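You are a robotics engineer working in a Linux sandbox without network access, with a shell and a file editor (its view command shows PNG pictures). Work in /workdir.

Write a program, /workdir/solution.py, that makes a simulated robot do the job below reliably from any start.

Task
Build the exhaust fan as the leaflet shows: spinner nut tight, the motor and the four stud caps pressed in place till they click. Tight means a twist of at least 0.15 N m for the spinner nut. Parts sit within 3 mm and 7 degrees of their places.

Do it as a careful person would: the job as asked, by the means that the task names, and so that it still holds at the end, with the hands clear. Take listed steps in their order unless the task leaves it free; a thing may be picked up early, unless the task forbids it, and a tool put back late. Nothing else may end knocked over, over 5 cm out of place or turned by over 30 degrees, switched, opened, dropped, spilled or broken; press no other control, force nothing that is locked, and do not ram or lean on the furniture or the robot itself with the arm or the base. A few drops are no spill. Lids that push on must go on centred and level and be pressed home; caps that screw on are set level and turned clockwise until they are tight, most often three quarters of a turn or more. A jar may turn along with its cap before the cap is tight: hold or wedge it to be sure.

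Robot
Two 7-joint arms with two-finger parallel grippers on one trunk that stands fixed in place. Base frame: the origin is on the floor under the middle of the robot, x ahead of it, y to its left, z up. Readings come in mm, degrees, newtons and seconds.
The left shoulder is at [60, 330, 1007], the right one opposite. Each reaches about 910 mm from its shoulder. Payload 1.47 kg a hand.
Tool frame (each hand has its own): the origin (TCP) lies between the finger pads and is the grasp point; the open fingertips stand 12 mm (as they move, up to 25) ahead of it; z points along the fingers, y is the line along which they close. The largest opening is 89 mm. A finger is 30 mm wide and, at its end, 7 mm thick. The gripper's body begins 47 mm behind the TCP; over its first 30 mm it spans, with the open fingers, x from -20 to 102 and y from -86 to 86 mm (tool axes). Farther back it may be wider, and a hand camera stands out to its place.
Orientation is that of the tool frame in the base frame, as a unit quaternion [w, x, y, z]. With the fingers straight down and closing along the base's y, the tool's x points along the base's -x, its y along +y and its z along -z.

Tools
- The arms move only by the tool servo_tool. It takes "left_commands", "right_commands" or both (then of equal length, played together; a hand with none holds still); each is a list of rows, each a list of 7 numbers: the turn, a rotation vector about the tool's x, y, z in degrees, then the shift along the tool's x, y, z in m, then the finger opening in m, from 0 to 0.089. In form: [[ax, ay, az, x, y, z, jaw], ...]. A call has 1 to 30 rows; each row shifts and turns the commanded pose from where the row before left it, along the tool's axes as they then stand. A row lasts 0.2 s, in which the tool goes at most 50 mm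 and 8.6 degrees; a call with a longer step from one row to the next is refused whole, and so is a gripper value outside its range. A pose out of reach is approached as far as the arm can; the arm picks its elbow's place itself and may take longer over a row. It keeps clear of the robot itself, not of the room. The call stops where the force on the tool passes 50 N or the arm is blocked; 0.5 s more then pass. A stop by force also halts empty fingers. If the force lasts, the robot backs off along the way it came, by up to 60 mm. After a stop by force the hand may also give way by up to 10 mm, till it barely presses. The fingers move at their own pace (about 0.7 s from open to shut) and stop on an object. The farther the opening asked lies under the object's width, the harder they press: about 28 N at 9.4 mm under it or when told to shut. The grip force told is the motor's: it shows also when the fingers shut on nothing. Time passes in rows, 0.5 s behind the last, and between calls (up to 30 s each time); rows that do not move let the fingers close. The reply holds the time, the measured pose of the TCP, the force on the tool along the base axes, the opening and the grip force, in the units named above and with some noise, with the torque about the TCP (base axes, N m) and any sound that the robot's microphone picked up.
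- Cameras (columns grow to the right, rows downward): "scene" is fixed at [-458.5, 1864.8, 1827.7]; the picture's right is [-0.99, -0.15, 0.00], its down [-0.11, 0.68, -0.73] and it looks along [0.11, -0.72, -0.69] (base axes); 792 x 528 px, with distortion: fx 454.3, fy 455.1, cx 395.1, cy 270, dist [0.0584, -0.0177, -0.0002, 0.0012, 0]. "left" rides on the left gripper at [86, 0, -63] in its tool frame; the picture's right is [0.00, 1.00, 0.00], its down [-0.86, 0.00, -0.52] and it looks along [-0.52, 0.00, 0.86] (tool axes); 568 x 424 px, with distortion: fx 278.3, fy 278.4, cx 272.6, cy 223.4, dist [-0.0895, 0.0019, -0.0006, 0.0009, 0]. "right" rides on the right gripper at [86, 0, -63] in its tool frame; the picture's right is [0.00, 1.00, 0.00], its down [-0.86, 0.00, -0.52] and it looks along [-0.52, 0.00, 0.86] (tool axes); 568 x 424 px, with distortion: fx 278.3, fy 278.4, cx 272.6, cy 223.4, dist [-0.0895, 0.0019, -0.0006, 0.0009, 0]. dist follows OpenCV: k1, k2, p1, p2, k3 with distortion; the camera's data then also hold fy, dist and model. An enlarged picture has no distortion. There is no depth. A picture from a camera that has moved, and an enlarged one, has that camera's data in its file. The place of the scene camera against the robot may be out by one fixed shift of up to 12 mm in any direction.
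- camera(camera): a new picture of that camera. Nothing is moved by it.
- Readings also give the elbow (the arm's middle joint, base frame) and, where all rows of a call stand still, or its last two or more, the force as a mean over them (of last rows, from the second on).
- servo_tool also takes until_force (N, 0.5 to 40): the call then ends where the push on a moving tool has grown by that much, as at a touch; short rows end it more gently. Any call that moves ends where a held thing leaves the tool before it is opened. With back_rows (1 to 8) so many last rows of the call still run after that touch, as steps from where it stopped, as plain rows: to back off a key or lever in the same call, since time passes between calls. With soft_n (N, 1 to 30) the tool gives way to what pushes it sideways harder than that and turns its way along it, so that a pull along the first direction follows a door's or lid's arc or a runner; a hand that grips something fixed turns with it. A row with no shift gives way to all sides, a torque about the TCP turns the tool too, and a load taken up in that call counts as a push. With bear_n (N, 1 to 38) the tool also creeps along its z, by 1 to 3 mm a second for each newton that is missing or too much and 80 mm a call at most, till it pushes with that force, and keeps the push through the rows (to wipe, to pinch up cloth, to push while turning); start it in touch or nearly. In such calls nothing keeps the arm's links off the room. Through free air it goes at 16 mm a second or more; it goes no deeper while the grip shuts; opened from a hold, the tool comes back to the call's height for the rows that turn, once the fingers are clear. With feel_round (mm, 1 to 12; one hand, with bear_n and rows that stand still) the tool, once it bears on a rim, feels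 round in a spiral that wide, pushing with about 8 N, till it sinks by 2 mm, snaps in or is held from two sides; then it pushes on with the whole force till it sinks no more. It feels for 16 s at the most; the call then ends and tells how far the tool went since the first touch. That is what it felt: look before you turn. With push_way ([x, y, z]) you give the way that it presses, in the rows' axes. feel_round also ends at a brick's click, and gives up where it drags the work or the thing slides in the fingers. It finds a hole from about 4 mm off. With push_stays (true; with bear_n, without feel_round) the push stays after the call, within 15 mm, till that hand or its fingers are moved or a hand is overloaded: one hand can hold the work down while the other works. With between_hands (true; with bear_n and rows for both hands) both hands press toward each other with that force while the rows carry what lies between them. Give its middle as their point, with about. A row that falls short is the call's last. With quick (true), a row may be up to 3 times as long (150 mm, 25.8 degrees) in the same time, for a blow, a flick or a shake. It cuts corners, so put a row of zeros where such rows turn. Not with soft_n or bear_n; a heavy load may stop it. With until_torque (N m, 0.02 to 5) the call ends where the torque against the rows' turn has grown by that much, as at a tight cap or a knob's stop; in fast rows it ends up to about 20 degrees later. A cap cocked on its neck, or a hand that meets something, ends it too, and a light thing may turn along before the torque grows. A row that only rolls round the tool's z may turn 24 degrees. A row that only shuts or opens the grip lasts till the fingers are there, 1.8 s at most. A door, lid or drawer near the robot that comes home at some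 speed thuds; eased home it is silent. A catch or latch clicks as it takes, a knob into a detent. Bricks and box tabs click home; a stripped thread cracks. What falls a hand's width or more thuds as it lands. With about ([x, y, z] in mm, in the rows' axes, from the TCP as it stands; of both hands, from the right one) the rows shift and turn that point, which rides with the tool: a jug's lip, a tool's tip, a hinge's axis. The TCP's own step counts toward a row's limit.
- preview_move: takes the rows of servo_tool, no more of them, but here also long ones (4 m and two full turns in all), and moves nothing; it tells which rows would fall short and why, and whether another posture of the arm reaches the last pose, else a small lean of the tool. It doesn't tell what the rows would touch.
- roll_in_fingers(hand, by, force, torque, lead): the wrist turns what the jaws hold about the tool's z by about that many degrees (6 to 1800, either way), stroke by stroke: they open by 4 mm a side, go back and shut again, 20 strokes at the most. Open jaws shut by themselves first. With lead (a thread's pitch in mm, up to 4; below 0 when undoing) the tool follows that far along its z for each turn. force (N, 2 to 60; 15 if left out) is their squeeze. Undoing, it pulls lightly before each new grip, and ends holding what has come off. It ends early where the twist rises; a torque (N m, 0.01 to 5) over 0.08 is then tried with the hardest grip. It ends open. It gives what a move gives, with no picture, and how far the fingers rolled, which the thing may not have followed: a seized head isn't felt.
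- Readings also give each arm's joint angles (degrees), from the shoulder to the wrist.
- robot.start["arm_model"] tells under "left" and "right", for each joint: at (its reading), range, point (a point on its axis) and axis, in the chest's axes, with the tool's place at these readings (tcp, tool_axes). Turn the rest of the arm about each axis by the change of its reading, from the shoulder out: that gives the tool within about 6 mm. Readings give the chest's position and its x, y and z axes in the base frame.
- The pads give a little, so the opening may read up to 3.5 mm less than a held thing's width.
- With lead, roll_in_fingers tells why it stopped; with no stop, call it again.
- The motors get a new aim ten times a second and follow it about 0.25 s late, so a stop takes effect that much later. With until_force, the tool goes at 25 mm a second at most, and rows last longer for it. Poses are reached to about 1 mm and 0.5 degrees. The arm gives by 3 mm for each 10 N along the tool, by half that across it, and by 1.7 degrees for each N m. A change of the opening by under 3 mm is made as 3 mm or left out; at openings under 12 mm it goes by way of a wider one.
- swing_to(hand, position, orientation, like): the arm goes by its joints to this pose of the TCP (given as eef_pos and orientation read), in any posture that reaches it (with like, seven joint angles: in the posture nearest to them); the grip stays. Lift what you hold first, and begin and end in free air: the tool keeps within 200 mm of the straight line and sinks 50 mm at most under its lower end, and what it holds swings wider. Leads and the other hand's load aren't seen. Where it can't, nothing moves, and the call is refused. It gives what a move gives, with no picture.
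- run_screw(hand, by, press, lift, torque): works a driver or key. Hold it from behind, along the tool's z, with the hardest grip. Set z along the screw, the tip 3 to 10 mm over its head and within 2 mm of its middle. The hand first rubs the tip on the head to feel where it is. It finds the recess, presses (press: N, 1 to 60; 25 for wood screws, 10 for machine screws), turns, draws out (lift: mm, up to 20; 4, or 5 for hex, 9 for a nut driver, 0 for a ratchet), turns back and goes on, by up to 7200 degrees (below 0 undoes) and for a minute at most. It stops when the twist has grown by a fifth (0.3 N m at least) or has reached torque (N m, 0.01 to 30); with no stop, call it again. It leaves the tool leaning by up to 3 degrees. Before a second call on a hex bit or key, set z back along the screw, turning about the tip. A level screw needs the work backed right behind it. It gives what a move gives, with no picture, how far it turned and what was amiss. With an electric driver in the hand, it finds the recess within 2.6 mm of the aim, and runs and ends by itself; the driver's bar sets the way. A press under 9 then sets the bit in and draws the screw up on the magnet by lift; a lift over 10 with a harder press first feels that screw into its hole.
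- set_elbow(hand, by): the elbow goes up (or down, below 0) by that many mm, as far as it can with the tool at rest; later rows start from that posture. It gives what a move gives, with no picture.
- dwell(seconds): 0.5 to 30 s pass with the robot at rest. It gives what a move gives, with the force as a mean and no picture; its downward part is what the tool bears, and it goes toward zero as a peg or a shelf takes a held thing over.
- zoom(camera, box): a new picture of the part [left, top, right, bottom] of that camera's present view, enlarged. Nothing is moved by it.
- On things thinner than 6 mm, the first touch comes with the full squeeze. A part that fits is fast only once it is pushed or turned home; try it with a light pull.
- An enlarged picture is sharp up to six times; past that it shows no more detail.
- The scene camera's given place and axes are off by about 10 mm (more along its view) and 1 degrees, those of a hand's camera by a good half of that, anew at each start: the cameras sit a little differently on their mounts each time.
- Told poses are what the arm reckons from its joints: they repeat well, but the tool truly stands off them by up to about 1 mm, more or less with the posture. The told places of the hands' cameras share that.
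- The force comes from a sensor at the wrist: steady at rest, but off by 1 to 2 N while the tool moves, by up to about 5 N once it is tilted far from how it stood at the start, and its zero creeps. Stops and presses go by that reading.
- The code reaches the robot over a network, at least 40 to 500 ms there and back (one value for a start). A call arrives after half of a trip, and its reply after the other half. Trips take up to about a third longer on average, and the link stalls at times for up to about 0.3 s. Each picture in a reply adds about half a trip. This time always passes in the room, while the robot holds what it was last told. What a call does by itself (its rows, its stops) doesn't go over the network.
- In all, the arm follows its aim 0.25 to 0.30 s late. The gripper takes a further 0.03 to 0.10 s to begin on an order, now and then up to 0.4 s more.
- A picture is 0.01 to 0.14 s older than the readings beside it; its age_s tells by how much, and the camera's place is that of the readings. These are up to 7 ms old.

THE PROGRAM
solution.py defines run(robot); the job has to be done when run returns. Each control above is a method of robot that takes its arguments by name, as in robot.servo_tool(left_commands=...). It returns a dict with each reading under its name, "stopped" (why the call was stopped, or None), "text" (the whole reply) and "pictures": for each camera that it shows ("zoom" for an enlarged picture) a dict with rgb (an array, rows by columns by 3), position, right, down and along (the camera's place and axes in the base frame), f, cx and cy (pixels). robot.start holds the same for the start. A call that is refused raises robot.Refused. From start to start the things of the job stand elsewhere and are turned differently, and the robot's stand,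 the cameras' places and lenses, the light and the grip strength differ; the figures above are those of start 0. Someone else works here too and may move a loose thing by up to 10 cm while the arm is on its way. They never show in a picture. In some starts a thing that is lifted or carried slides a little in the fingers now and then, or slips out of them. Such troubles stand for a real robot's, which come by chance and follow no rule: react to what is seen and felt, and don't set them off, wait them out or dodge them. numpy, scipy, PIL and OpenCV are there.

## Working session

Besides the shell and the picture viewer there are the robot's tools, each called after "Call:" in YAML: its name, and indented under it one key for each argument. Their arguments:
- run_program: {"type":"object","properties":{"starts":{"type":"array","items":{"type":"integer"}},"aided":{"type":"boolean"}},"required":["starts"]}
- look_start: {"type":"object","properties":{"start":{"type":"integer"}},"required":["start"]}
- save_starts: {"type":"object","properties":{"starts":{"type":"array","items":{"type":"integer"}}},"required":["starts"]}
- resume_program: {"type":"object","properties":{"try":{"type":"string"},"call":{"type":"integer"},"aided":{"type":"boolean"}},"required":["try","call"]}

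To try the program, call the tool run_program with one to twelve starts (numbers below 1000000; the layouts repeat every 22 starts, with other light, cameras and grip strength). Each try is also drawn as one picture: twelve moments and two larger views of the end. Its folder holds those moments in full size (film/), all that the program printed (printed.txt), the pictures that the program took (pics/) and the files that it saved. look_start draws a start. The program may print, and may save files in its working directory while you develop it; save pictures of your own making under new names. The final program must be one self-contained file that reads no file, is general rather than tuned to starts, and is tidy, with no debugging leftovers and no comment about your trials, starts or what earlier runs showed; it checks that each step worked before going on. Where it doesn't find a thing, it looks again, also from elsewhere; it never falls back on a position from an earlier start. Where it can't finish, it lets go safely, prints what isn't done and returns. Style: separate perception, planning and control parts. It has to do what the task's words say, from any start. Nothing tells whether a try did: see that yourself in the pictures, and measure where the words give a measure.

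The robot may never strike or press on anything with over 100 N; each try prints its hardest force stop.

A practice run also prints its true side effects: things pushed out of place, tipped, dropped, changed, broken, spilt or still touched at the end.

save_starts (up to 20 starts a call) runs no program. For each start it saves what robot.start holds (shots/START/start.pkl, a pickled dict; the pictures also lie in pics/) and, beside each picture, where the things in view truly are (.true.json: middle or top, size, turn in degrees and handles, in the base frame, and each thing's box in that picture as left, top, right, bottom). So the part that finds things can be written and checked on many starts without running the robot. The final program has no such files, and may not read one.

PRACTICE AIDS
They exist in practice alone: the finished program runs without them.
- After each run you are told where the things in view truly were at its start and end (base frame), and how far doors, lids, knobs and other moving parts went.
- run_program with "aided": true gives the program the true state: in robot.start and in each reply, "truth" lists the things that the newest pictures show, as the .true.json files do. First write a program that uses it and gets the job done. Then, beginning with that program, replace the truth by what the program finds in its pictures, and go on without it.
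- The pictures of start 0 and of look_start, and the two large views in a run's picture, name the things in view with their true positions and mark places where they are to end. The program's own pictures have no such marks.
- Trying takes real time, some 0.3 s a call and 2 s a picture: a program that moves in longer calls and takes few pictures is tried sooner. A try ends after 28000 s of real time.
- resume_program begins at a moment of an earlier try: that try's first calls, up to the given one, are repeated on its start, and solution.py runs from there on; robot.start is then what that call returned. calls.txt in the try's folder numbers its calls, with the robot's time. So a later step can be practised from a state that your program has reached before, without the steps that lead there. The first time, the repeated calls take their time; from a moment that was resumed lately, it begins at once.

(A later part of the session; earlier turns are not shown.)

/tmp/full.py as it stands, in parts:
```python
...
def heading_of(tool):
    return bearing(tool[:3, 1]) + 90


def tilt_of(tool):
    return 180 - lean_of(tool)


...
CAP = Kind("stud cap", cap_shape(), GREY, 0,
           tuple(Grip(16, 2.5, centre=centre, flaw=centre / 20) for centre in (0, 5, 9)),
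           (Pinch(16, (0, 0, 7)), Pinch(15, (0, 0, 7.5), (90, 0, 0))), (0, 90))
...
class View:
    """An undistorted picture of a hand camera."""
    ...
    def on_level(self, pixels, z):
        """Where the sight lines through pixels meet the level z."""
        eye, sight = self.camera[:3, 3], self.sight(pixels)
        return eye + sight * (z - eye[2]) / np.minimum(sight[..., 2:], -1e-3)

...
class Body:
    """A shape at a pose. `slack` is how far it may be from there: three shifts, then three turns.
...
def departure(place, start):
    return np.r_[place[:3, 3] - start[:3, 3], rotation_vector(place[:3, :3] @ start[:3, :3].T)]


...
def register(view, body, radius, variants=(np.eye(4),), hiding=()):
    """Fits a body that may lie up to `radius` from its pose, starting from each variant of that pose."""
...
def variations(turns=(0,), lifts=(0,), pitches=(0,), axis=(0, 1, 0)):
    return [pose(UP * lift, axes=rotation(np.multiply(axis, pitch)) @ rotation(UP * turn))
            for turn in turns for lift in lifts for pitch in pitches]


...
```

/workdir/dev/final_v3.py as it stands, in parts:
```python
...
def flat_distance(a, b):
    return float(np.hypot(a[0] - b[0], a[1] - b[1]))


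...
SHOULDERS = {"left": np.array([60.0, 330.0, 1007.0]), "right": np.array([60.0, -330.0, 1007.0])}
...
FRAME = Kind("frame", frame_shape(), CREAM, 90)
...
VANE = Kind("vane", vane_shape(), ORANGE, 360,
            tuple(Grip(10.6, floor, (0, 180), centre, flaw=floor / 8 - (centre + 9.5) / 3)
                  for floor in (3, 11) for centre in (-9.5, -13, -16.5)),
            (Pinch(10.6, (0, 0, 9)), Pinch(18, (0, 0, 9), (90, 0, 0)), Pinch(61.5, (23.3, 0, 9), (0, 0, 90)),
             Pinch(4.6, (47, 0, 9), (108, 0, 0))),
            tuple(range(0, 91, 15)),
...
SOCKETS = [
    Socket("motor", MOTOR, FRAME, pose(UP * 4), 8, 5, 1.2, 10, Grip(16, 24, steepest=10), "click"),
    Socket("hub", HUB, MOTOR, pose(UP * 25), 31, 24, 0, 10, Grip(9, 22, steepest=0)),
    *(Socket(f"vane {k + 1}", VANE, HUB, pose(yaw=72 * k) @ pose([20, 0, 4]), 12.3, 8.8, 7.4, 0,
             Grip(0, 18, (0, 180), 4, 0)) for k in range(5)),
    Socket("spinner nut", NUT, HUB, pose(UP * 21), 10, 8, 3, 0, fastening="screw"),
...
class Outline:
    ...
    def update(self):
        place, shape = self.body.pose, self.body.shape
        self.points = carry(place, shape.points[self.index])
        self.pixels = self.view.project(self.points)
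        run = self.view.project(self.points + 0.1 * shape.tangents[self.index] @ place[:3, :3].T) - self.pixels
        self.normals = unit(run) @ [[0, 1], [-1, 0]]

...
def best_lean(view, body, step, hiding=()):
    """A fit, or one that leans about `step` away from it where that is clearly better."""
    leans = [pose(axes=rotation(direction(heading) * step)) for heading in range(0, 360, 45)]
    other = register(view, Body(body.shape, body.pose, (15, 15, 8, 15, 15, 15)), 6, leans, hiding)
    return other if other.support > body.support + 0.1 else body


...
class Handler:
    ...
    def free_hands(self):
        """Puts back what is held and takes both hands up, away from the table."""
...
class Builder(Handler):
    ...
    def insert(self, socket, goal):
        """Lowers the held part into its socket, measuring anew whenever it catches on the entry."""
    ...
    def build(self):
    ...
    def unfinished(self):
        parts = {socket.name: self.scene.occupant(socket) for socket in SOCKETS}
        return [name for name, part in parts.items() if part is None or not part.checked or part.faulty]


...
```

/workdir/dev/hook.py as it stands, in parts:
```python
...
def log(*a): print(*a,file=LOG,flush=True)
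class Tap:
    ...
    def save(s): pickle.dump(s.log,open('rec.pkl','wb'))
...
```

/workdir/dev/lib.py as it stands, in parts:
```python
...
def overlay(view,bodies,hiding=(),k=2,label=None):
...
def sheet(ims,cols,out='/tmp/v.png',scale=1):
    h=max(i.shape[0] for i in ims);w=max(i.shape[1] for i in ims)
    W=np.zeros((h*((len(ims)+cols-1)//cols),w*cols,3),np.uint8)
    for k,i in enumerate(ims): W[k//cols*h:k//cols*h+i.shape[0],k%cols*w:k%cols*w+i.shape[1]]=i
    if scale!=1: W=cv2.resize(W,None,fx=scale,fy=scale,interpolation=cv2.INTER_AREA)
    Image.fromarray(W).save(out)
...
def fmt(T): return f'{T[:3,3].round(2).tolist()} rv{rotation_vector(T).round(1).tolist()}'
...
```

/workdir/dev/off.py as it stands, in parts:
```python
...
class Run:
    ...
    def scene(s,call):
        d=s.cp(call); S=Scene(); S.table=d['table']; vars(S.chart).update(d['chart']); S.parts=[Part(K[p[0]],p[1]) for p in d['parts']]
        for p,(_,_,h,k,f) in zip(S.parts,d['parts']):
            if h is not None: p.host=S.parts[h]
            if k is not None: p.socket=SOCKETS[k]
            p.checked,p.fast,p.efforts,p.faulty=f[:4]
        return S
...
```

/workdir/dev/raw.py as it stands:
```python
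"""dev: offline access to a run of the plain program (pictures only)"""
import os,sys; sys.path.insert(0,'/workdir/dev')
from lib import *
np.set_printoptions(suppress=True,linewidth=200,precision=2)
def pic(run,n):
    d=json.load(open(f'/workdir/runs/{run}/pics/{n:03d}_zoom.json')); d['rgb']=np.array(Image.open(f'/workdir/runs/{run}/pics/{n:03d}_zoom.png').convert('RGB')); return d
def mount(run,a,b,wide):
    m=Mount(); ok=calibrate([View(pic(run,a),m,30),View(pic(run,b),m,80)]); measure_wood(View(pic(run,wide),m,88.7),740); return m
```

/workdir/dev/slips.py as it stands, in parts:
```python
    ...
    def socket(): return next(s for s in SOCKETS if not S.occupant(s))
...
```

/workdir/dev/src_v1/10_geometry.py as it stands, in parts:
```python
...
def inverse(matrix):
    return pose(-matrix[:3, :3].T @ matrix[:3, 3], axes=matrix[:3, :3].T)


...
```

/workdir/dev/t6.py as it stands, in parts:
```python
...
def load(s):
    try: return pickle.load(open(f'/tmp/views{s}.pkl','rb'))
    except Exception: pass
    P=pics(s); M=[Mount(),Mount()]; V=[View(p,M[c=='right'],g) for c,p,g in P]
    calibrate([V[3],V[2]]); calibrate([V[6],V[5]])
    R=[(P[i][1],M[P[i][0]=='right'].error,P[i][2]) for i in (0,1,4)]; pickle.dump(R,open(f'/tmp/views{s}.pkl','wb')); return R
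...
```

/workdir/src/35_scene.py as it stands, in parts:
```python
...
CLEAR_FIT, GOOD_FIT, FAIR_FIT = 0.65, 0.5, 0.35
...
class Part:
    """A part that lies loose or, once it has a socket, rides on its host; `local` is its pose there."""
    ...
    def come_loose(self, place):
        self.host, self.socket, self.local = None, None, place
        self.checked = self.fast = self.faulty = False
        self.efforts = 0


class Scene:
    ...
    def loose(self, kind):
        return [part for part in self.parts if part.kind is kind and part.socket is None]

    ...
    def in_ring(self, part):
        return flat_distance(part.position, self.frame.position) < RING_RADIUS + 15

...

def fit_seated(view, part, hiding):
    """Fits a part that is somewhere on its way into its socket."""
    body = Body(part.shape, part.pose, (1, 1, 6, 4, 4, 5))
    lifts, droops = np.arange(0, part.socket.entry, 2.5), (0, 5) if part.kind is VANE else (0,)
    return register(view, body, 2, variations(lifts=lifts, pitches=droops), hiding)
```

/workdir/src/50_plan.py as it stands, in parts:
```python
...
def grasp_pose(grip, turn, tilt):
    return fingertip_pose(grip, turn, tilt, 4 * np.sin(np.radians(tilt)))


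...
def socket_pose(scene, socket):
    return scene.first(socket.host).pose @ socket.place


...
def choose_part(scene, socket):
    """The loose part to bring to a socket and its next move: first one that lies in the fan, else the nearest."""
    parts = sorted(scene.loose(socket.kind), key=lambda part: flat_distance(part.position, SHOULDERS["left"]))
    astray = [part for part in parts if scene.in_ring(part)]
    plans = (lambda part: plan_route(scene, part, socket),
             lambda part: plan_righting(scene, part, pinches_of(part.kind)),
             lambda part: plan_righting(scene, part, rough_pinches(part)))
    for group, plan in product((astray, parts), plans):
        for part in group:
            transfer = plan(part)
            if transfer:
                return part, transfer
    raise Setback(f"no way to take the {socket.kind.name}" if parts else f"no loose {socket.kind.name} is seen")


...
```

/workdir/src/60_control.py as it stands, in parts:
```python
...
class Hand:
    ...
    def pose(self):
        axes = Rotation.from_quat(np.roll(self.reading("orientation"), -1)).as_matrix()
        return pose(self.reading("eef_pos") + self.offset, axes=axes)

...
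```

View /tmp/v.png

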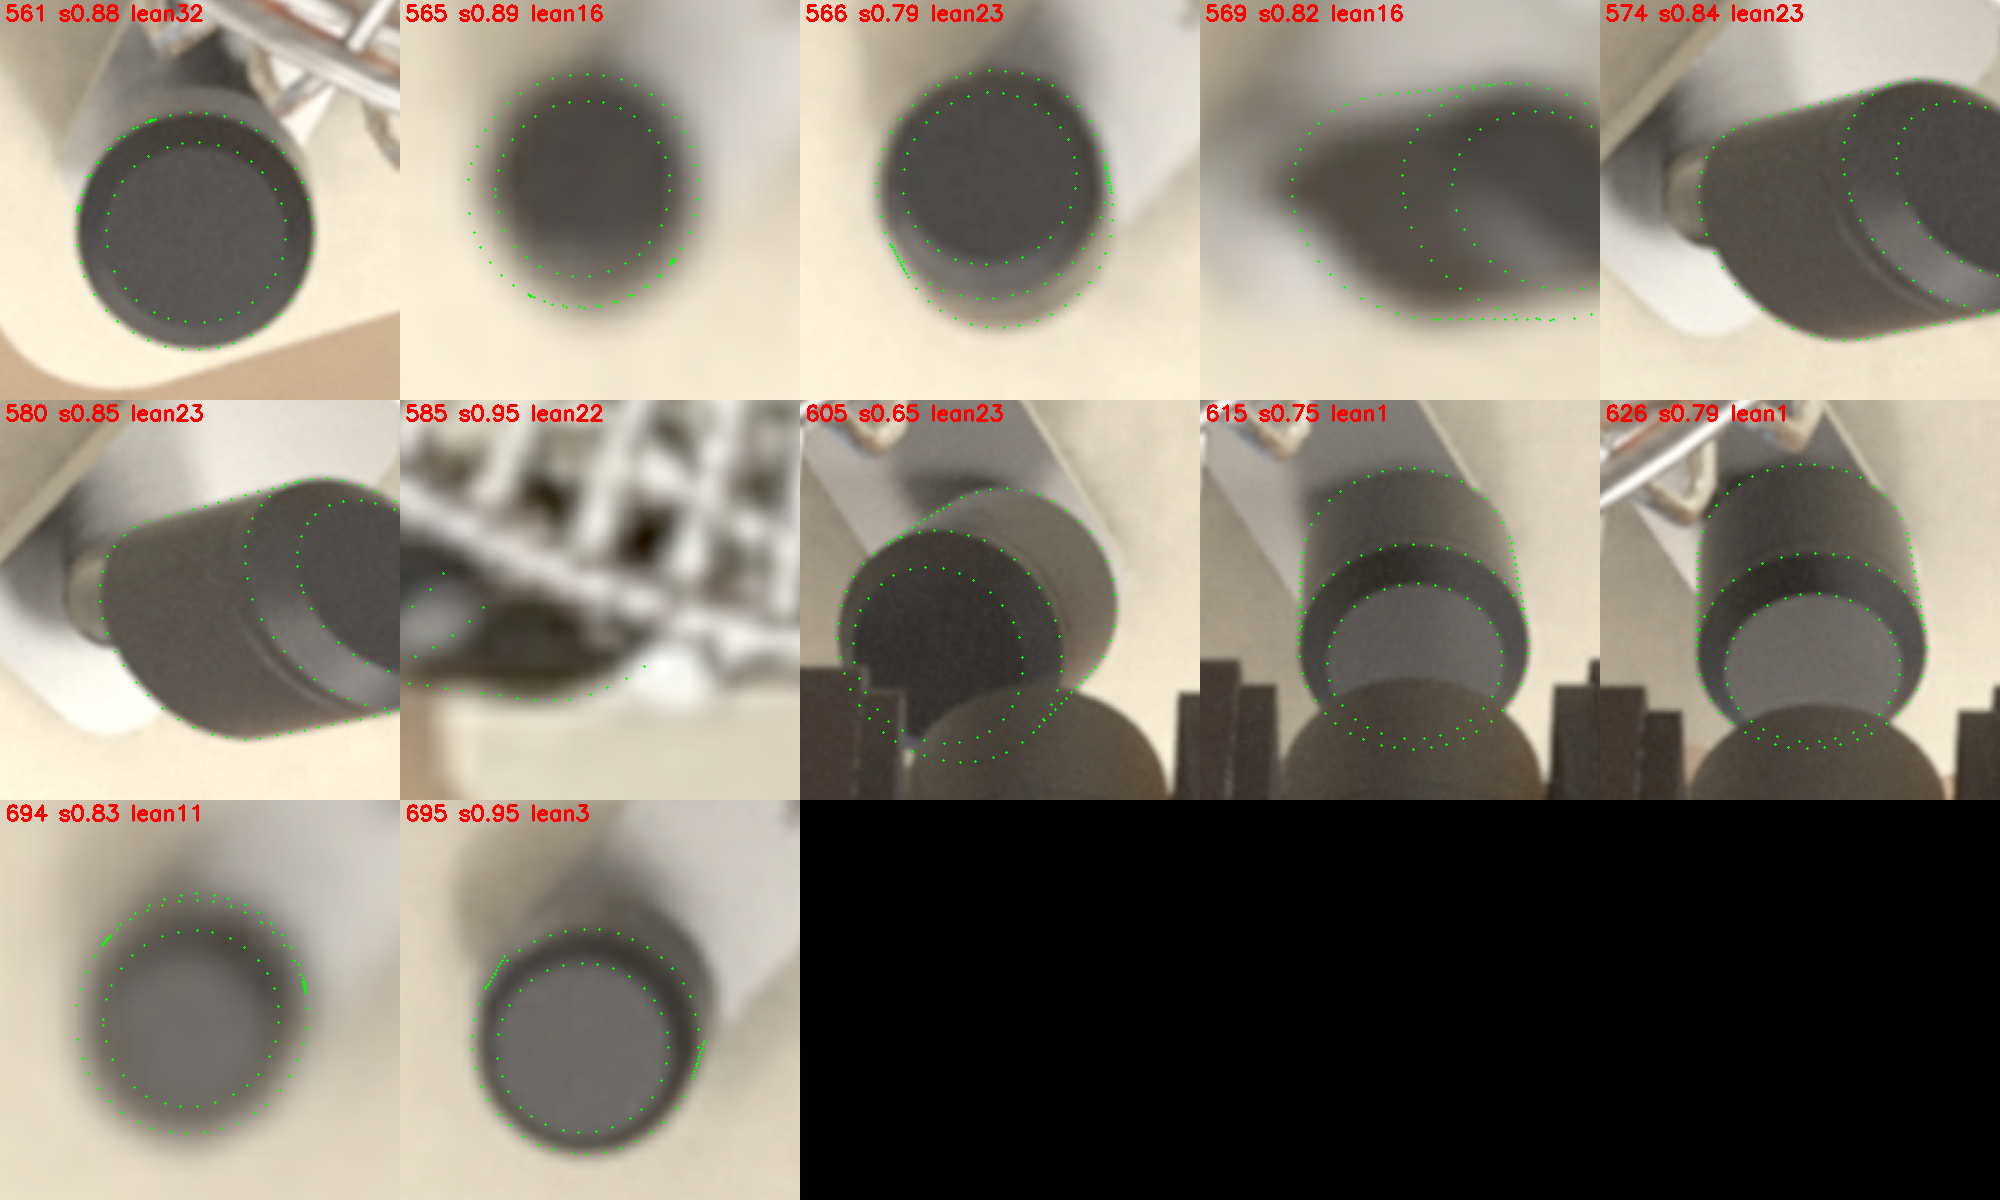

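```bash
cd /workdir; cat src/10_geometry.py | sed -n 1,80p; cat src/60_control.py; cd dev; cat > t_.py <<'E'
from raw import *
run='040_start39620'
m=mount(run,6,9,21)
v0=View(pic(run,543),m,28)
print('tool543',fmt(v0.tool),tilt_of(v0.tool))
p=v0.on_level([v0.size[0]/2,v0.size[1]/2],746+7)
b0=register(v0,Body(CAP.shape,pose([p[0],p[1],746]),(5,5,3,1.5,1.5,2)),6); print(fmt(b0.pose),b0.support)
v=View(pic(run,549),m,14.5)
print('tool549',fmt(v.tool),tilt_of(v.tool))
for grip in CAP.grips[:1]:
  hold=grasp_pose(grip,0,round(tilt_of(v0.tool)/5)*5)
  place=v.tool@inverse(hold); ims=[]
  for pitches in ((-6,0,6),range(-30,31,6)):
    body = Body(CAP.shape, place, (1.0, 0.5, 4, 1.5, 4, 1.5), heading_of(v.tool))
    body = register(v, body, 3, variations(lifts=(-10, -7.5, -5, -2.5, 0), pitches=pitches, axis=hold[:3, 1]))
    print(departure(body.pose,place),body.support); ims.append(overlay(v,[body]))
  sheet(ims,2,scale=.75)
E
python t_.py
```

```text
# ======================================================================================
# Geometry
# ======================================================================================

UP = np.array([0.0, 0.0, 1.0])


def pose(position=(0, 0, 0), yaw=0.0, axes=None):
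    matrix = np.eye(4)
    matrix[:3, :3] = rotation(UP * yaw) if axes is None else axes
    matrix[:3, 3] = position
    return matrix


def rotation(vector):
    return Rotation.from_rotvec(vector, degrees=True).as_matrix()


def rotation_vector(matrix):
    return Rotation.from_matrix(matrix[:3, :3]).as_rotvec(degrees=True)


def inverse(matrix):
    return pose(-matrix[:3, :3].T @ matrix[:3, 3], axes=matrix[:3, :3].T)


def carry(matrix, points):
    return np.asarray(points, float) @ matrix[:3, :3].T + matrix[:3, 3]


def shifted(matrix, by):
    return pose(matrix[:3, 3] + by, axes=matrix[:3, :3])


def yaw_of(matrix):
    return np.degrees(np.arctan2(matrix[1, 0] - matrix[0, 1], matrix[0, 0] + matrix[1, 1]))


def level(matrix):
    return pose(matrix[:3, 3], yaw_of(matrix))


def settled(matrix):
    """A pose without the slight lean that comes from measuring."""
    return level(matrix) if lean_of(matrix) < 6 else matrix


def lean_of(matrix):
    return np.degrees(np.arccos(np.clip(matrix[2, 2], -1, 1)))


def wrap(angle, period=360.0):
    return (angle + period / 2) % period - period / 2


def direction(angle):
    return np.array([np.cos(np.radians(angle)), np.sin(np.radians(angle)), 0.0])


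def bearing(vector):
    return np.degrees(np.arctan2(vector[1], vector[0]))


def unit(vectors):
    return vectors / np.maximum(np.linalg.norm(vectors, axis=-1, keepdims=True), 1e-12)


def flat_distance(a, b):
    return float(np.hypot(a[0] - b[0], a[1] - b[1]))


def nearby(points, centre, radius):
    return points[np.hypot(*(points[:, :2] - centre[:2]).T) < radius]


# ======================================================================================
# Control: one hand and its camera
# ======================================================================================

FINEST_SCALE = 9.0          # pixels per millimetre


class Hand:
    """An arm, its gripper and its camera. Its poses are in the frame of its own pictures."""

    def __init__(self, robot, side):
        self.robot, self.side = robot, side
        self.reply = robot.start
        self.lens = robot.start["pictures"][side]
        self.mount = Mount()
        self.offset = np.zeros(3)
        self.aim = None                     # what the next rows count from, if not the measured pose
        self.clicks = 0
        self.opening = min(self.gap, FULL_OPENING)
        self.roll_sign = np.sign(robot.start["arm_model"][side]["axis"][6][2])
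        self.rest = pose([660, 1.08 * SHOULDERS[side][1], 960], axes=attitude(0, 20))

    def reading(self, name):
        return np.array(self.reply[f"{self.side}_{name}"], float)

    @property
    def pose(self):
        axes = Rotation.from_quat(np.roll(self.reading("orientation"), -1)).as_matrix()
        return pose(self.reading("eef_pos") + self.offset, axes=axes)

    @property
    def position(self):
        return self.pose[:3, 3]

    @property
    def gap(self):
        return float(self.reading("finger_gap"))

    @property
    def roll(self):
        """The wrist's roll, not wrapped."""
        joint = self.roll_sign * self.reading("joint angles")[6]
        return joint + wrap(wrist_roll(self.side, self.pose) - joint)

    def rows_to(self, target, step, keep_roll):
        """Rows along a straight line, turning the way that keeps the wrist inside its range."""
        start = self.pose if self.aim is None else self.aim
        turn = wrap(heading_of(target) - heading_of(start))
        if not keep_roll:
            turn += 360 * round((wrist_roll(self.side, target) - self.roll - turn) / 360)
        lean = rotation_vector(start[:3, :3].T @ rotation(-UP * turn) @ target[:3, :3])
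        way = target[:3, 3] - start[:3, 3]
        count = int(np.ceil(max(np.linalg.norm(way) / step, (abs(turn) + np.linalg.norm(lean)) / 8, 1)))
        stations = [pose(start[:3, 3] + way * s, axes=rotation(UP * turn * s) @ start[:3, :3] @ rotation(lean * s))
                    for s in np.linspace(0, 1, count + 1)]
        steps = [inverse(a) @ b for a, b in zip(stations, stations[1:])]
        return [self.row(s[:3, 3], rotation_vector(s)) for s in steps]

    def row(self, shift=(0, 0, 0), turn=(0, 0, 0)):
        return [float(value) for value in (*turn, *np.divide(shift, 1000), self.opening / 1000)]

    def play(self, rows, **options):
        """Plays rows; tells whether they ran to their end."""
        for first in range(0, len(rows), 30):
            self.reply = self.robot.servo_tool(**{f"{self.side}_commands": rows[first:first + 30]}, **options)
            self.clicks += any(line.startswith("heard") and ("snap" in line or "click" in line)
                               for line in self.reply["text"].splitlines())
            if self.reply["stopped"]:
                self.aim = None
                return False
        return True

    def move(self, target, step=40.0, opening=None, keep_roll=False, guard=None):
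        """Goes to a pose; with `guard` (N), no farther than to a touch of that force.

        A small miss is half jitter, so the next move makes up for only half of it.
        """
        if opening is not None:
            self.opening = min(opening, FULL_OPENING)
        for _ in range(2):
            if not self.play(self.rows_to(target, step, keep_roll), **({"until_force": guard} if guard else {})):
                break
            miss = departure(self.pose, target)
            distance = np.linalg.norm(miss[:3])
            if distance < 2.5:
                self.aim = nudged(target, miss / 2) if distance < 1 else target if guard else None
                return True
            self.aim = None
        return False

    def go(self, target, step=40.0, opening=None, keep_roll=False):
        """A move through free air that has to arrive."""
        self.move(target, step, opening, keep_roll)
        if self.reply["stopped"] or np.linalg.norm(self.position - target[:3, 3]) > 20:
            raise Setback(f"the {self.side} hand did not get there: {self.reply['stopped'] or 'out of reach'}")

    def swing_to_rest(self):
        """Goes to the rest in the posture with the elbow straight up, where it stays off the furniture."""
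        x, y, z = self.position
        if abs(y) > abs(SHOULDERS[self.side][1]):
            self.move(pose([max(x, 400), 0.75 * SHOULDERS[self.side][1], z], axes=self.pose[:3, :3]), keep_roll=True)
        self.aim = None
        orientation = np.roll(Rotation.from_matrix(self.rest[:3, :3]).as_quat(), 1)
        try:
            self.reply = self.robot.swing_to(hand=self.side, position=self.rest[:3, 3].tolist(),
                                             orientation=orientation.tolist(), like=ELBOW_UP)
        except self.robot.Refused:
            self.move(pose(self.rest[:3, 3], axes=self.pose[:3, :3]), keep_roll=True)
            self.move(self.rest)
            self.reply = self.robot.set_elbow(hand=self.side, by=100)

    def lift(self, height, step=10.0):
        return self.move(shifted(self.pose, UP * height), step, keep_roll=True)

    def press(self, force):
        """Presses straight down with a force and lets up again.

        The arm gives way about its shoulder, so the aim swings about the shoulder too.
        """
        start, shoulder = self.pose, SHOULDERS[self.side]
        outward = start[:3, 3] - shoulder
        axis = unit(np.cross(UP, outward))

        def aim(depth):
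            turn = rotation(axis * np.degrees(depth / np.linalg.norm(outward)))
            return pose(shoulder, axes=turn) @ pose(-shoulder) @ start

        stages = [(10 + 1.4 * force, {"until_force": min(force, 40)})]
        if force > 40:
            stages.insert(0, (3 + force - 40, {}))
        for depth, options in stages:
            if not self.play(self.rows_to(aim(depth), 2.4, True), **options):
                break
            self.aim = aim(depth)

    def screw_down(self, torque, pitch):
        """Turns what the fingers hold onto its thread; tells whether the twist rose to the torque."""
        self.play([self.row()] * 3, bear_n=3)
        self.play([self.row(turn=(0, 0, 10))] * 9, bear_n=4, until_torque=0.1)
        self.play([self.row()] * 3, bear_n=1)
        for _ in range(5):
            self.reply = self.robot.roll_in_fingers(hand=self.side, by=720, force=20, torque=torque, lead=pitch)
            self.aim, self.opening = None, self.gap
            if self.reply["stopped"] or "stopped" in self.reply["text"]:
                return "torque asked" in self.reply["text"]
        return False

    def ease(self):
        """Takes the aim back to where the tool stands, so that the arm no longer pushes."""
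        if self.aim is not None and np.linalg.norm(self.aim[:3, 3] - self.position) > 1:
            self.move(self.pose, step=5, keep_roll=True)

    def grip(self, opening):
        self.opening = min(opening, FULL_OPENING)
        self.play([self.row()])
        return self.gap

    def look(self, points=None, margin=0.0):
        """An enlarged picture that covers the points with a margin (mm), or the camera's whole field."""
        size = np.array(self.lens["rgb"].shape[1::-1])
        low, high = np.zeros(2), size
        if points is not None:
            local = carry(inverse(self.pose @ CAMERA_IN_TOOL @ self.mount.error), points)
            local[:, 2] = np.maximum(local[:, 2], 20.0)
            slopes = np.clip(local[:, :2] / local[:, 2:], -1.3, 1.3)
            slopes *= 1 + self.lens.get("dist", [0])[0] * (slopes ** 2).sum(axis=1, keepdims=True)
            pixels = self.lens["f"] * slopes + [self.lens["cx"], self.lens["cy"]]
            ends = np.clip([pixels.min(axis=0), pixels.max(axis=0)], 0, size)
            half = (ends[1] - ends[0]) / 2 + margin * self.lens["f"] / local[:, 2].mean()
            zoom = min(6.0, FINEST_SCALE * local[:, 2].mean() / self.lens["f"])
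            half = size * np.clip((half / size).max(), 0.5 / zoom, 0.5)
            middle = np.clip(ends.mean(axis=0), half, size - half)
            low, high = middle - half, middle + half
        reply = self.robot.zoom(camera=self.side, box=[int(round(edge)) for edge in (*low, *high)])
        view = View(reply["pictures"]["zoom"], self.mount, self.gap)
        self.offset = view.tool[:3, 3] - self.reading("eef_pos")
        return view
tool543 [606.96, 356.57, 791.08] rv[-179.7, -7.8, 0.1] 0.13108665162502575
[607.61, 356.3, 745.23] rv[-0.1, 0.8, -0.1] 0.8048906242882198
tool549 [612.97, 143.71, 830.04] rv[174.1, -43.9, 1.0] 0.7446771066971394
[-0.03 -0.03  0.31  0.54  0.79  0.02] 0.8442976815359933
[-0.03 -0.03  0.31  0.54  0.79  0.02] 0.8442976815359933
```

View /tmp/v.png

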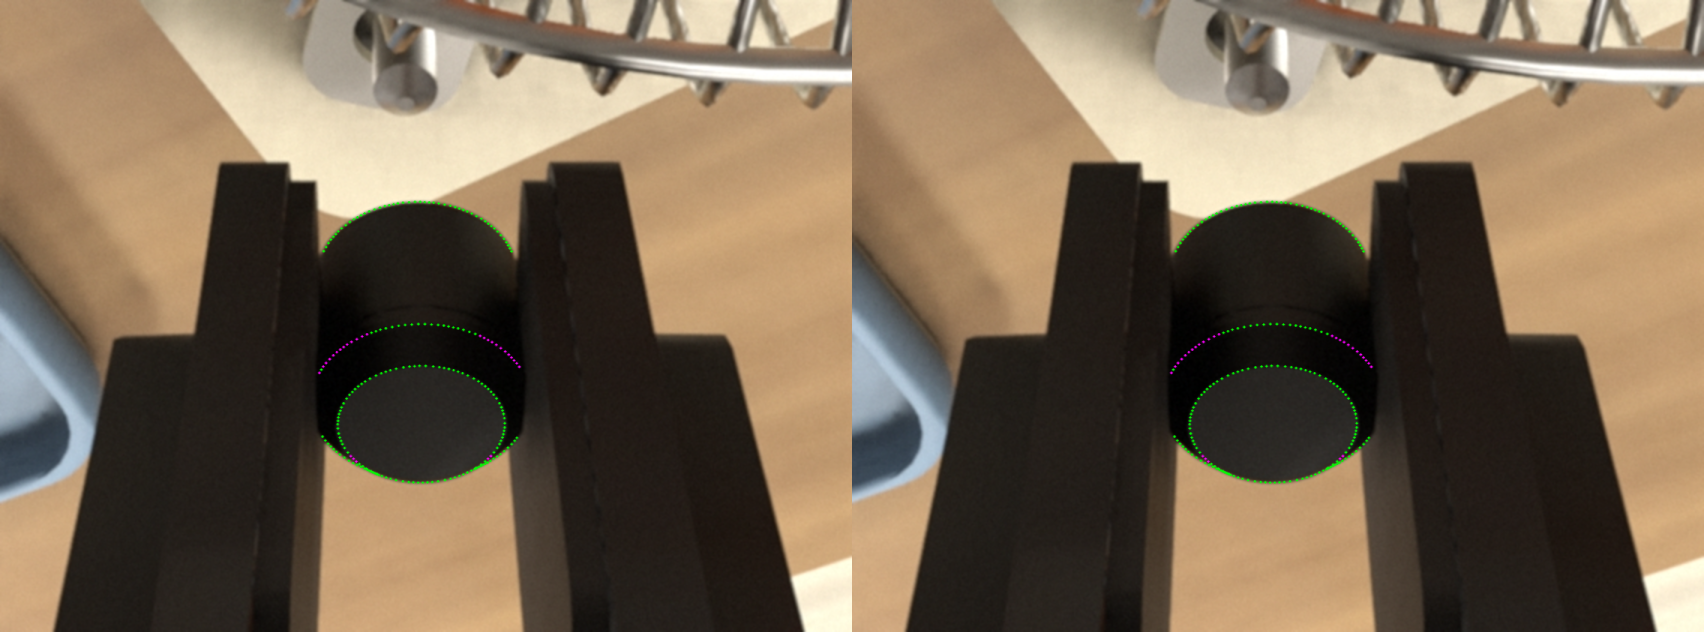

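```bash
cd /workdir/dev; cat > t_.py <<'E'
from raw import *
run='040_start24213'
print(open(f'/workdir/runs/{run}/printed.txt').read())
nums=sorted(int(os.path.basename(f).split('_')[0]) for f in glob.glob(f'/workdir/runs/{run}/pics/*_zoom.png'))
wide=[n for n in nums if pic(run,n)['f']<300]; print(wide)
first=[n for n in wide if n>100][0]; i=nums.index(first)
ims=[]
for n in nums[i-3:i+2]+[n for n in nums[i+2:]][:0]:
    d=pic(run,n); im=d['rgb'].copy(); im=cv2.resize(im,(568,int(568*im.shape[0]/im.shape[1]))); cv2.putText(im,str(n),(5,20),0,.7,(255,0,0),2); ims.append(im)
    print(n,d['position'],d['along'],d['rgb'].shape,d['f'])
sheet(ims,3)
E
python t_.py
```

```text
Looking again: the vane is not seen in its place.
The fan is built.

[21, 25, 46, 78, 381, 386, 404, 416, 595, 601, 612]
366 [706.9, -10.1, 907.2] [-0.3241, 0.3968, -0.8588] (421, 568, 3) 858.5
367 [707.0, -10.2, 907.3] [-0.3239, 0.3968, -0.8589] (421, 568, 3) 892.4
377 [757.6, 55.9, 919.7] [-0.4813, 0.185, -0.8568] (421, 568, 3) 515.7
381 [671.9, 101.4, 1050.1] [-0.0068, 0.001, -1.0] (421, 568, 3) 206.0
382 [671.8, 101.4, 1050.1] [-0.0067, 0.001, -1.0] (421, 568, 3) 457.8
```

View /tmp/v.png

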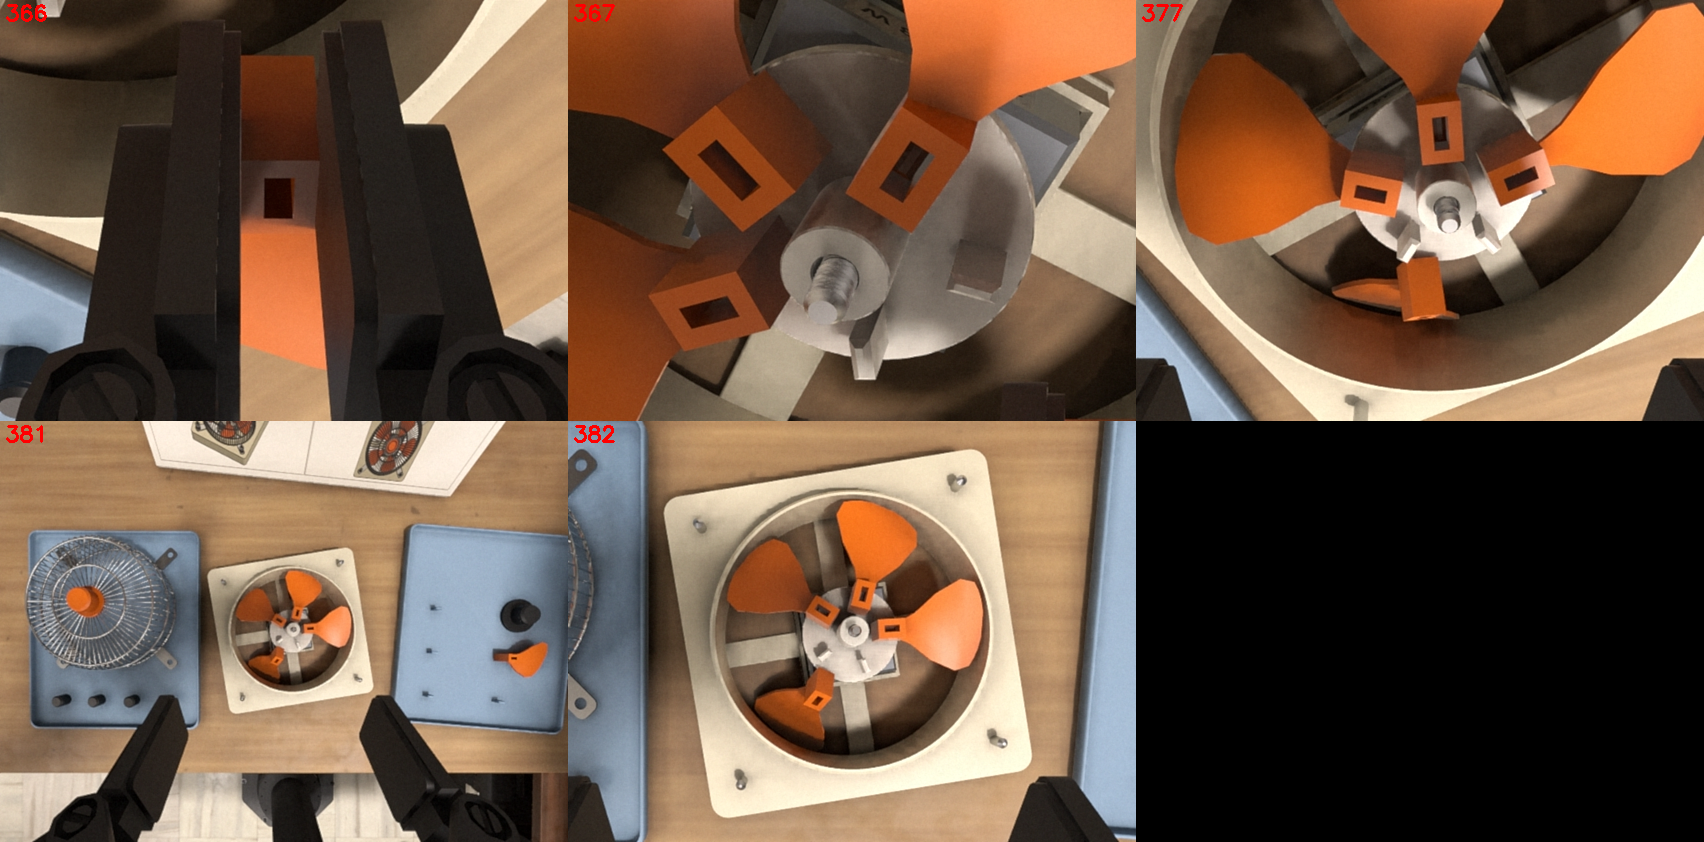

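```bash
cd /workdir/runs; for r in 03[3-9]_* 040_*; do grep -H -E "Looking again|Not done" $r/printed.txt; done | sed 's#/printed.txt##' | cut -c1-130 | uniq -c; ls -d 03[3-9]_* 040_* | wc -l; cat ../dev/hook.py; sed -n 370,345p /dev/null; sed -n 335,350p 040_start24213/calls.txt
```

```text
      1 033_start3:Looking again: the left hand did not get there: the held thing left the tool.
      1 033_start3:Looking again: the right hand did not get there: the held thing left the tool.
      5 033_start3:Looking again: the left hand did not get there: the held thing left the tool.
      1 033_start3:Looking again: no way to take the stud cap.
      1 033_start4:Looking again: the left hand did not get there: the held thing left the tool.
      1 033_start4:Looking again: the spinner nut is not seen where it should be.
      1 033_start4:Looking again: the left hand did not get there: the held thing left the tool.
      3 033_start4:Looking again: the spinner nut is not seen where it should be.
      1 033_start4:Looking again: the spinner nut lay awkwardly and was set down anew.
      1 033_start4:Looking again: the spinner nut is not seen where it should be.
      2 035_start7:Looking again: the left hand did not get there: the held thing left the tool.
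      6 035_start7:Looking again: the hub lay awkwardly and was set down anew.
      1 035_start8:Looking again: the motor is not seen where it should be.
      3 035_start8:Looking again: the left hand did not get there: the held thing left the tool.
      1 035_start8:Looking again: the left hand did not get there: out of reach.
      1 037_start45:Looking again: the guard is not seen where it should be.
      1 037_start49:Looking again: the left hand did not get there: stopped in row 7 (left hand): the held thing left the tool; the comman
      1 038_start64:Looking again: the motor is not seen where it should be.
      1 039_start1100:Looking again: the stud cap is not seen where it should be.
      1 039_start13211:Looking again: the hub is not seen where it should be.
      1 039_start7706:Looking again: the spinner nut is not seen where it should be.
      1 039_start8807:Looking again: the hub is not seen where it should be.
      1 040_start24213:Looking again: the vane is not seen in its place.
      1 040_start28615:Looking again: the motor is not seen where it should be.
      1 040_start30816:Looking again: the hub is not seen where it should be.
      1 040_start39620:Looking again: the stud cap is not seen in its place.
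      6 040_start39620:Looking again: the stud cap does not go in.
      1 040_start39620:Not done: stud cap 3, stud cap 4.
      1 040_start41821:Looking again: the right hand did not get there: stopped in row 6 (right hand): the held thing left the tool; the c
      1 040_start41821:Looking again: the left hand did not get there: stopped in row 6 (left hand): the held thing left the tool; the com
54
"""dev: logging hooks round the real code"""
import lib
from lib import *
np.set_printoptions(suppress=True,linewidth=200)
LOG=open('log.txt','w'); N=[0]; CALLS=[0]
def log(*a): print(*a,file=LOG,flush=True)
class Tap:
    def __init__(s,robot,first=0):
        s._r=robot; s.start=robot.start; s.Refused=robot.Refused; s.log=[('start',{},dict(robot.start))]; CALLS[0]=first
    def __getattr__(s,name):
        f=getattr(s._r,name)
        def call(**kw):
            r=f(**kw); CALLS[0]+=1
            s.log.append((name,kw,{k:v for k,v in r.items() if name=='zoom' or k!='pictures'}))
            if name!='zoom':
                sd=kw.get('hand') or ('left' if 'left_commands' in kw else 'right'); rows=kw.get(sd+'_commands',[])
                T=pose(r[sd+'_eef_pos'],axes=Rotation.from_quat(np.roll(r[sd+'_orientation'],-1)).as_matrix())
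                extra=[l for l in r['text'].split('\n') if l.strip() and not l.startswith(('left_','right_','clock','chest','left j','right j','stops so far'))]
                log(f"{CALLS[0]:4d} {r['clock']:6.1f} {sd[0]} {name[:5]}{len(rows):2d}",{k:v for k,v in kw.items() if 'comm' not in k and k!='hand'} or '',r[sd+'_eef_pos'],'h%.1f t%.1f'%(heading_of(T),180-lean_of(T)),'F',r[sd+'_wrist_force'],'M',r[sd+'_moment'],'g',r[sd+'_finger_gap'],' | '.join(dict.fromkeys(extra))[:300])
            return r
        return call
    def save(s): pickle.dump(s.log,open('rec.pkl','wb'))
NAMES={id(k.shape):k.name.split()[-1] for k in (FRAME,MOTOR,HUB,VANE,NUT,GUARD,CAP)}
def keep(v,bodies,hiding=(),label=''):
    Image.fromarray(overlay(v,bodies,hiding,k=1,label=f'{CALLS[0]} {label} '+' '.join('%.2f'%b.support for b in bodies))).save(f'o{CALLS[0]:04d}_{N[0]:03d}_{label}.jpg',quality=88); N[0]+=1
_register,_refine=lib.register,lib.refine; DEPTH=[0]
def report(view,body,hiding,who):
    n=NAMES.get(id(body.shape),'?')
    log(f'       SEE {who} {n} {body.support:.2f}',body.pose[:3,3].round(2).tolist(),'yaw %.1f lean %.1f'%(yaw_of(body.pose),lean_of(body.pose)),'d',departure(body.pose,body.prior).round(1).tolist()); keep(view,[body],hiding,who+'_'+n)
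def register(view,body,radius,variants=(np.eye(4),),hiding=()):
    DEPTH[0]+=1; r=_register(view,body,radius,variants,hiding); DEPTH[0]-=1
    who=sys._getframe(1).f_code.co_name.replace('sight_','')
    if who!='best_lean' or sys._getframe(2).f_code.co_name!='fit_upright': report(view,r,hiding,who)
    return r
_identify=lib.identify
def identify(view,pixel,kinds,scene,fit):
    t=time.time(); m,p=_identify(view,pixel,kinds,scene,fit)
    log('       MERIT %.2f'%m,fit.__name__[4:],p.kind.name,p.position.round(0),'lean %.0f'%lean_of(p.pose),'%.0fs'%(time.time()-t))
    if m>.45: b=Body(p.shape,p.pose); b.support=m; keep(view,[b],label=fit.__name__[4:]+'_'+p.kind.name.split()[-1])
    return m,p
lib.register,lib.identify=register,identify
KINDS={'exhaust fan frame':FRAME,'blade hub':HUB,'orange fan vane':VANE,'wire guard':GUARD,'square motor':MOTOR,'spinner nut':NUT,'stud cap':CAP}
def truth_scene(scene,start):
    T=list({(t['name'],*t['centre']):t for f in glob.glob(f'/workdir/shots/{start}/pics/*.true.json') for t in json.load(open(f))['things']}.values()); scene.table=740.; rims=[]
    for t in T:
        P=pose([*t['centre'][:2],744],t['yaw'])
        if t['name'] in KINDS:
            k=KINDS[t['name']]
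            if k is VANE: P=P@pose([-24,0,0])
            if k is FRAME: P[2,3]=740
            scene.parts.append(Part(k,P))
        else:
            if 'tray' in t['name']: scene.chart.trays.append(np.float32(carry(P,oblong(t['size'][0]/2-2,t['size'][1]/2-2,0))[:,:2]))
    C=scene.chart.CELLS; scene.chart.bare[:]=(cKDTree(scene.obstacles()[:,:2]).query(C)[0]>4)&(C[...,0]>484)&np.array([[scene.chart.floor_at(c)==0 for c in r] for r in C])
def checkpoint(B,name):
    h=B.left; h.play([h.row()]); K=list(KINDS.values())
    d=dict(call=CALLS[0],hands=[(vars(h.mount),h.offset,h.opening,h.aim) for h in B.hands.values()],table=B.scene.table,chart=vars(B.scene.chart),
           parts=[(K.index(p.kind),p.local,None if p.host is None else B.scene.parts.index(p.host),None if p.socket is None else SOCKETS.index(p.socket),(p.checked,p.fast,p.efforts,p.faulty)) for p in B.scene.parts],
           start={k:B.left.robot.start[k] for k in ('pictures','arm_model')})
    pickle.dump(d,open(f'cp_{CALLS[0]}.pkl','wb')); log('CHECKPOINT',name,CALLS[0])
def restore(robot,path):
    d=pickle.load(open(path,'rb')); robot.start.update(d['start']); tap=Tap(robot,d['call']); B=Builder(tap); K=list(KINDS.values())
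    for h,(m,o,op,sa) in zip(B.hands.values(),d['hands']): vars(h.mount).update(m); h.offset,h.opening,h.aim=o,op,sa
    B.scene.table=d['table']; vars(B.scene.chart).update(d['chart']); B.scene.parts=[Part(K[p[0]],p[1]) for p in d['parts']]
    for p,(_,_,h,s,f) in zip(B.scene.parts,d['parts']):
        if h is not None: p.host=B.scene.parts[h]
        if s is not None: p.socket=SOCKETS[s]
        p.checked,p.fast,p.efforts,p.faulty=f
    return B
def _wrap(name,before=None,after=None):
    f=getattr(Builder,name)
    def g(self,*a):
        if before: before(self,*a)
        try: r=f(self,*a)
        except Setback as e: log('SETBACK in',name,e); raise
        if after: after(self,r,*a)
        return r
    setattr(Builder,name,g)
def _cp(B,socket):
    p=B.scene.occupant(socket)
    if not(p and p.checked): checkpoint(B,socket.name)
_wrap('complete',_cp); _wrap('survey',lambda B:checkpoint(B,'survey'),lambda B,r:log('SURVEYED table %.1f missing'%B.scene.table,[k.name for k in B.scene.missing()],'trays',len(B.scene.chart.trays)))
_wrap('inspect',None,lambda B,r,p:log('INSPECTED',p.kind.name,r if r is None else round(r,1)))
_wrap('pick',lambda B,p,t:log('PICK',t.side,p.kind.name,p.position.round(0),'lean %.0f cost %.1f tilt %.0f width %.0f'%(lean_of(p.pose),t.cost,tilt_of(p.pose@t.hold),t.width),'RIGHTING to lean %.0f tilt %.0f'%(lean_of(t.goal),tilt_of(t.goal@t.hold)) if t.righting else ''))
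_check=Load.check
def check(self):
    f=sys._getframe(1)
    if f.f_code.co_name=='insert':
        v=f.f_locals; h=self.hand; e=rotation(-UP*heading_of(h.pose))@(h.position-v['home'][:3,3])+v['nudge']*[1,-1,1]
        log('INSERT',v['socket'].name,'in' if e[2]<v['socket'].caught else 'MISS','ahead %.2f left %.2f up %.1f'%tuple(e),'heading %.0f'%heading_of(h.pose))
    _check(self)
Load.check=check
def main(robot):
    tap=Tap(robot)
    try: lib.run(tap)
    finally: tap.save()
def resume(robot,path,survey=False):
    B=restore(robot,path); B.prepare=lambda h:None; real=B.survey
    if not survey: B.survey=lambda:setattr(B,'survey',real)
    try: B.build(); B.free_hands(); print('not done:',B.unfinished())
    finally: B.left.robot.save()
def truth(B,names,side='left'):
    r=B.left.robot.zoom(camera=side,box=[0,0,568,424]); B.left.robot.log[-1]=('zoomT',{},r if False else dict(B.left.reply))
    return {t['name']:t for t in r.get('truth',[]) if t['name'] in names}
def tshow(B,*names):
    T=truth(B,names); log('       TRUE',*[(n.split()[-1],t['centre'],t.get('yaw'),t.get('tilt')) for n,t in T.items()]); return T
335 552.3 s zoom
336 554.5 s zoom
337 555.9 s zoom
338 558.4 s servo_tool
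339 558.7 s zoom
340 560.8 s servo_tool
341 561.1 s zoom
342 561.6 s zoom
343 564.1 s zoom
344 564.7 s zoom
345 565.3 s zoom
346 565.9 s zoom
347 566.5 s zoom
348 567.1 s zoom
349 567.8 s zoom
350 569.7 s servo_tool
```

```bash
cd /workdir; cp solution.py dev/final_v3.py; python - <<'E'
import re
p='src/35_scene.py'; s=open(p).read()
old=s[s.index('def fit_seated'):]
new='''def fit_seated(view, part, hiding):
    """Fits a part that is somewhere on its way into its socket, or hangs cocked in the entry."""
    body = Body(part.shape, part.pose, (1, 1, 6, 4, 4, 5))
    lifts, droops = np.arange(0, part.socket.entry, 2.5), (0, 5) if part.kind is VANE else (0,)
    body = register(view, body, 2, variations(lifts=lifts, pitches=droops), hiding)
    if body.support > GOOD_FIT:
        return body
    cocked = best_lean(view, body, 20, hiding)
    return cocked if cocked.support > CLEAR_FIT else body
'''
print(repr(old[-200:]))
open(p,'w').write(s.replace(old,new))
p='src/50_plan.py'; s=open(p).read()
s=s.replace('''    """The loose part to bring to a socket and its next move: first one that lies in the fan, else the nearest."""
    parts = sorted(scene.loose(socket.kind), key=lambda part: flat_distance(part.position, SHOULDERS["left"]))
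    astray = [part for part in parts if scene.in_ring(part)]
''','''    """The loose part to bring to a socket and its next move: first one that is in the way, else the nearest."""
    parts = sorted(scene.loose(socket.kind), key=lambda part: flat_distance(part.position, SHOULDERS["left"]))
    place = socket_pose(scene, socket)[:3, 3]
    astray = [part for part in parts if scene.in_ring(part) or flat_distance(part.middle, place) < 25]
''')
open(p,'w').write(s)
E
cat > dev/cock.py <<'E'
"""dev: resume start 39620 with the cocked cap"""
from hook import *
import raw
def setup(robot,survey=False,first=507):
    run='040_start39620'
    st=pickle.load(open('/workdir/shots/39620/start.pkl','rb'))
    robot.start.update({k:st[k] for k in ('pictures','arm_model')})
    tap=Tap(robot,first); B=Builder(tap)
    B.left.mount=raw.mount(run,6,9,21); B.right.mount=raw.mount(run,15,19,45)
    sc=B.scene; sc.table=741.7; sc.parts.append(Part(FRAME,pose([693.5,69.4,741.7],-88.1)))
    for s in SOCKETS[:-1]:
        p=Part(s.kind,s.place); p.host=sc.first(s.host); p.socket=s; sc.parts.append(p); p.checked=p.fast=True
    p.checked=p.fast=False; log('cap 3 at',p.position)
    B.prepare=lambda h:None; real=B.survey
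    if survey: p.come_loose(p.pose)
    else: B.survey=lambda:setattr(B,'survey',real)
    return B
def go(robot,**kw):
    B=setup(robot,**kw)
    try: B.build(); B.free_hands(); print('not done:',B.unfinished())
    finally: B.left.robot.save()
E
cat > solution.py <<'E'
import sys; sys.path.insert(0,'/workdir/dev')
from cock import go
def run(robot): go(robot)
E
cd dev; python -c "
from raw import *
for n in (15,19,45): d=pic('040_start39620',n); print(n,d['position'],d['f'])"
```

```text
'(1, 1, 6, 4, 4, 5))\n    lifts, droops = np.arange(0, part.socket.entry, 2.5), (0, 5) if part.kind is VANE else (0,)\n    return register(view, body, 2, variations(lifts=lifts, pitches=droops), hiding)\n'
15 [719.4, -354.2, 1049.4] 567.8
19 [719.4, -354.2, 1049.4] 357.6
45 [670.4, -178.4, 1050.1] 206.0
```

Call:
save_starts:
  starts: [39620]

```text
shots/39620: start.pkl, pics/000_scene.true.json, pics/000_right.true.json, pics/000_left.true.json
```

Call:
resume_program:
  try: "040_start39620"
  call: 507

```text
start 39620: the program ran to its end; ended at 1262 s after 371 calls; force stops 1, the hardest at 93 N; side effects: none; picture: runs/042_start39620/film.png
truly, at the start (base frame, mm): exhaust fan frame middle [696.0, 70.0, 762.0], turned -88.0 degrees; blade hub middle [788.0, -255.0, 755.0], turned -94.0 degrees; orange fan vane middle [604.0, -144.0, 753.0], turned -94.0 degrees; orange fan vane middle [597.0, -244.0, 753.0], turned -94.0 degrees; orange fan vane middle [666.0, -149.0, 753.0], turned -94.0 degrees; orange fan vane middle [659.0, -248.0, 753.0], turned -94.0 degrees; orange fan vane middle [728.0, -153.0, 753.0], turned -94.0 degrees; wire guard middle [740.0, 326.0, 776.0], turned -93.0 degrees; square motor middle [796.0, -149.0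, 772.0], turned -94.0 degrees; spinner nut middle [721.0, -250.0, 753.0], turned -94.0 degrees; stud cap middle [612.0, 407.0, 751.0], turned -93.0 degrees; stud cap middle [610.0, 357.0, 751.0], turned -93.0 degrees; stud cap middle [607.0, 307.0, 751.0], turned -93.0 degrees; stud cap middle [605.0, 258.0, 751.0], turned -93.0 degrees; vane tray middle [700.0, -200.0, 747.0], turned -94.0 degrees; guard tray middle [709.0, 328.0, 746.0], turned -93.0 degrees
truly, at the end (base frame, mm): exhaust fan frame middle [695.0, 71.0, 762.0], turned -88.0 degrees; blade hub middle [695.0, 70.0, 780.0], turned -88.0 degrees; orange fan vane middle [696.0, 27.0, 782.0], turned -88.0 degrees; orange fan vane middle [720.0, 106.0, 782.0], turned 56.0 degrees; orange fan vane middle [736.0, 58.0, 782.0], turned -16.0 degrees; orange fan vane middle [655.0, 56.0, 782.0], turned -160.0 degrees; orange fan vane middle [669.0, 104.0, 782.0], turned 128.0 degrees; wire guard middle [696.0, 70.0, 798.0], turned -88.0 degrees; square motor middle [695.0, 71.0, 772.0], turned -88.0 degrees; spinner nut middle [695.0, 71.0, 800.0], turned -99.0 degrees; stud cap middle [616.0, 145.0, 776.0], turned -144.0 degrees; stud cap middle [621.0, -9.0, 776.0], turned 128.0 degrees; stud cap middle [775.0, -4.0, 776.0], turned -139.0 degrees; stud cap middle [769.0, 150.0, 776.0], turned -45.0 degrees; guard tray middle [709.0, 328.0, 746.0], turned -93.0 degrees; vane tray middle [700.0, -200.0, 747.0], turned -94.0 degrees
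Looking again: the stud cap is not seen in its place.
Looking again: the stud cap lay awkwardly and was set down anew.
Looking again: the stud cap lay awkwardly and was set down anew.
not done: []
```

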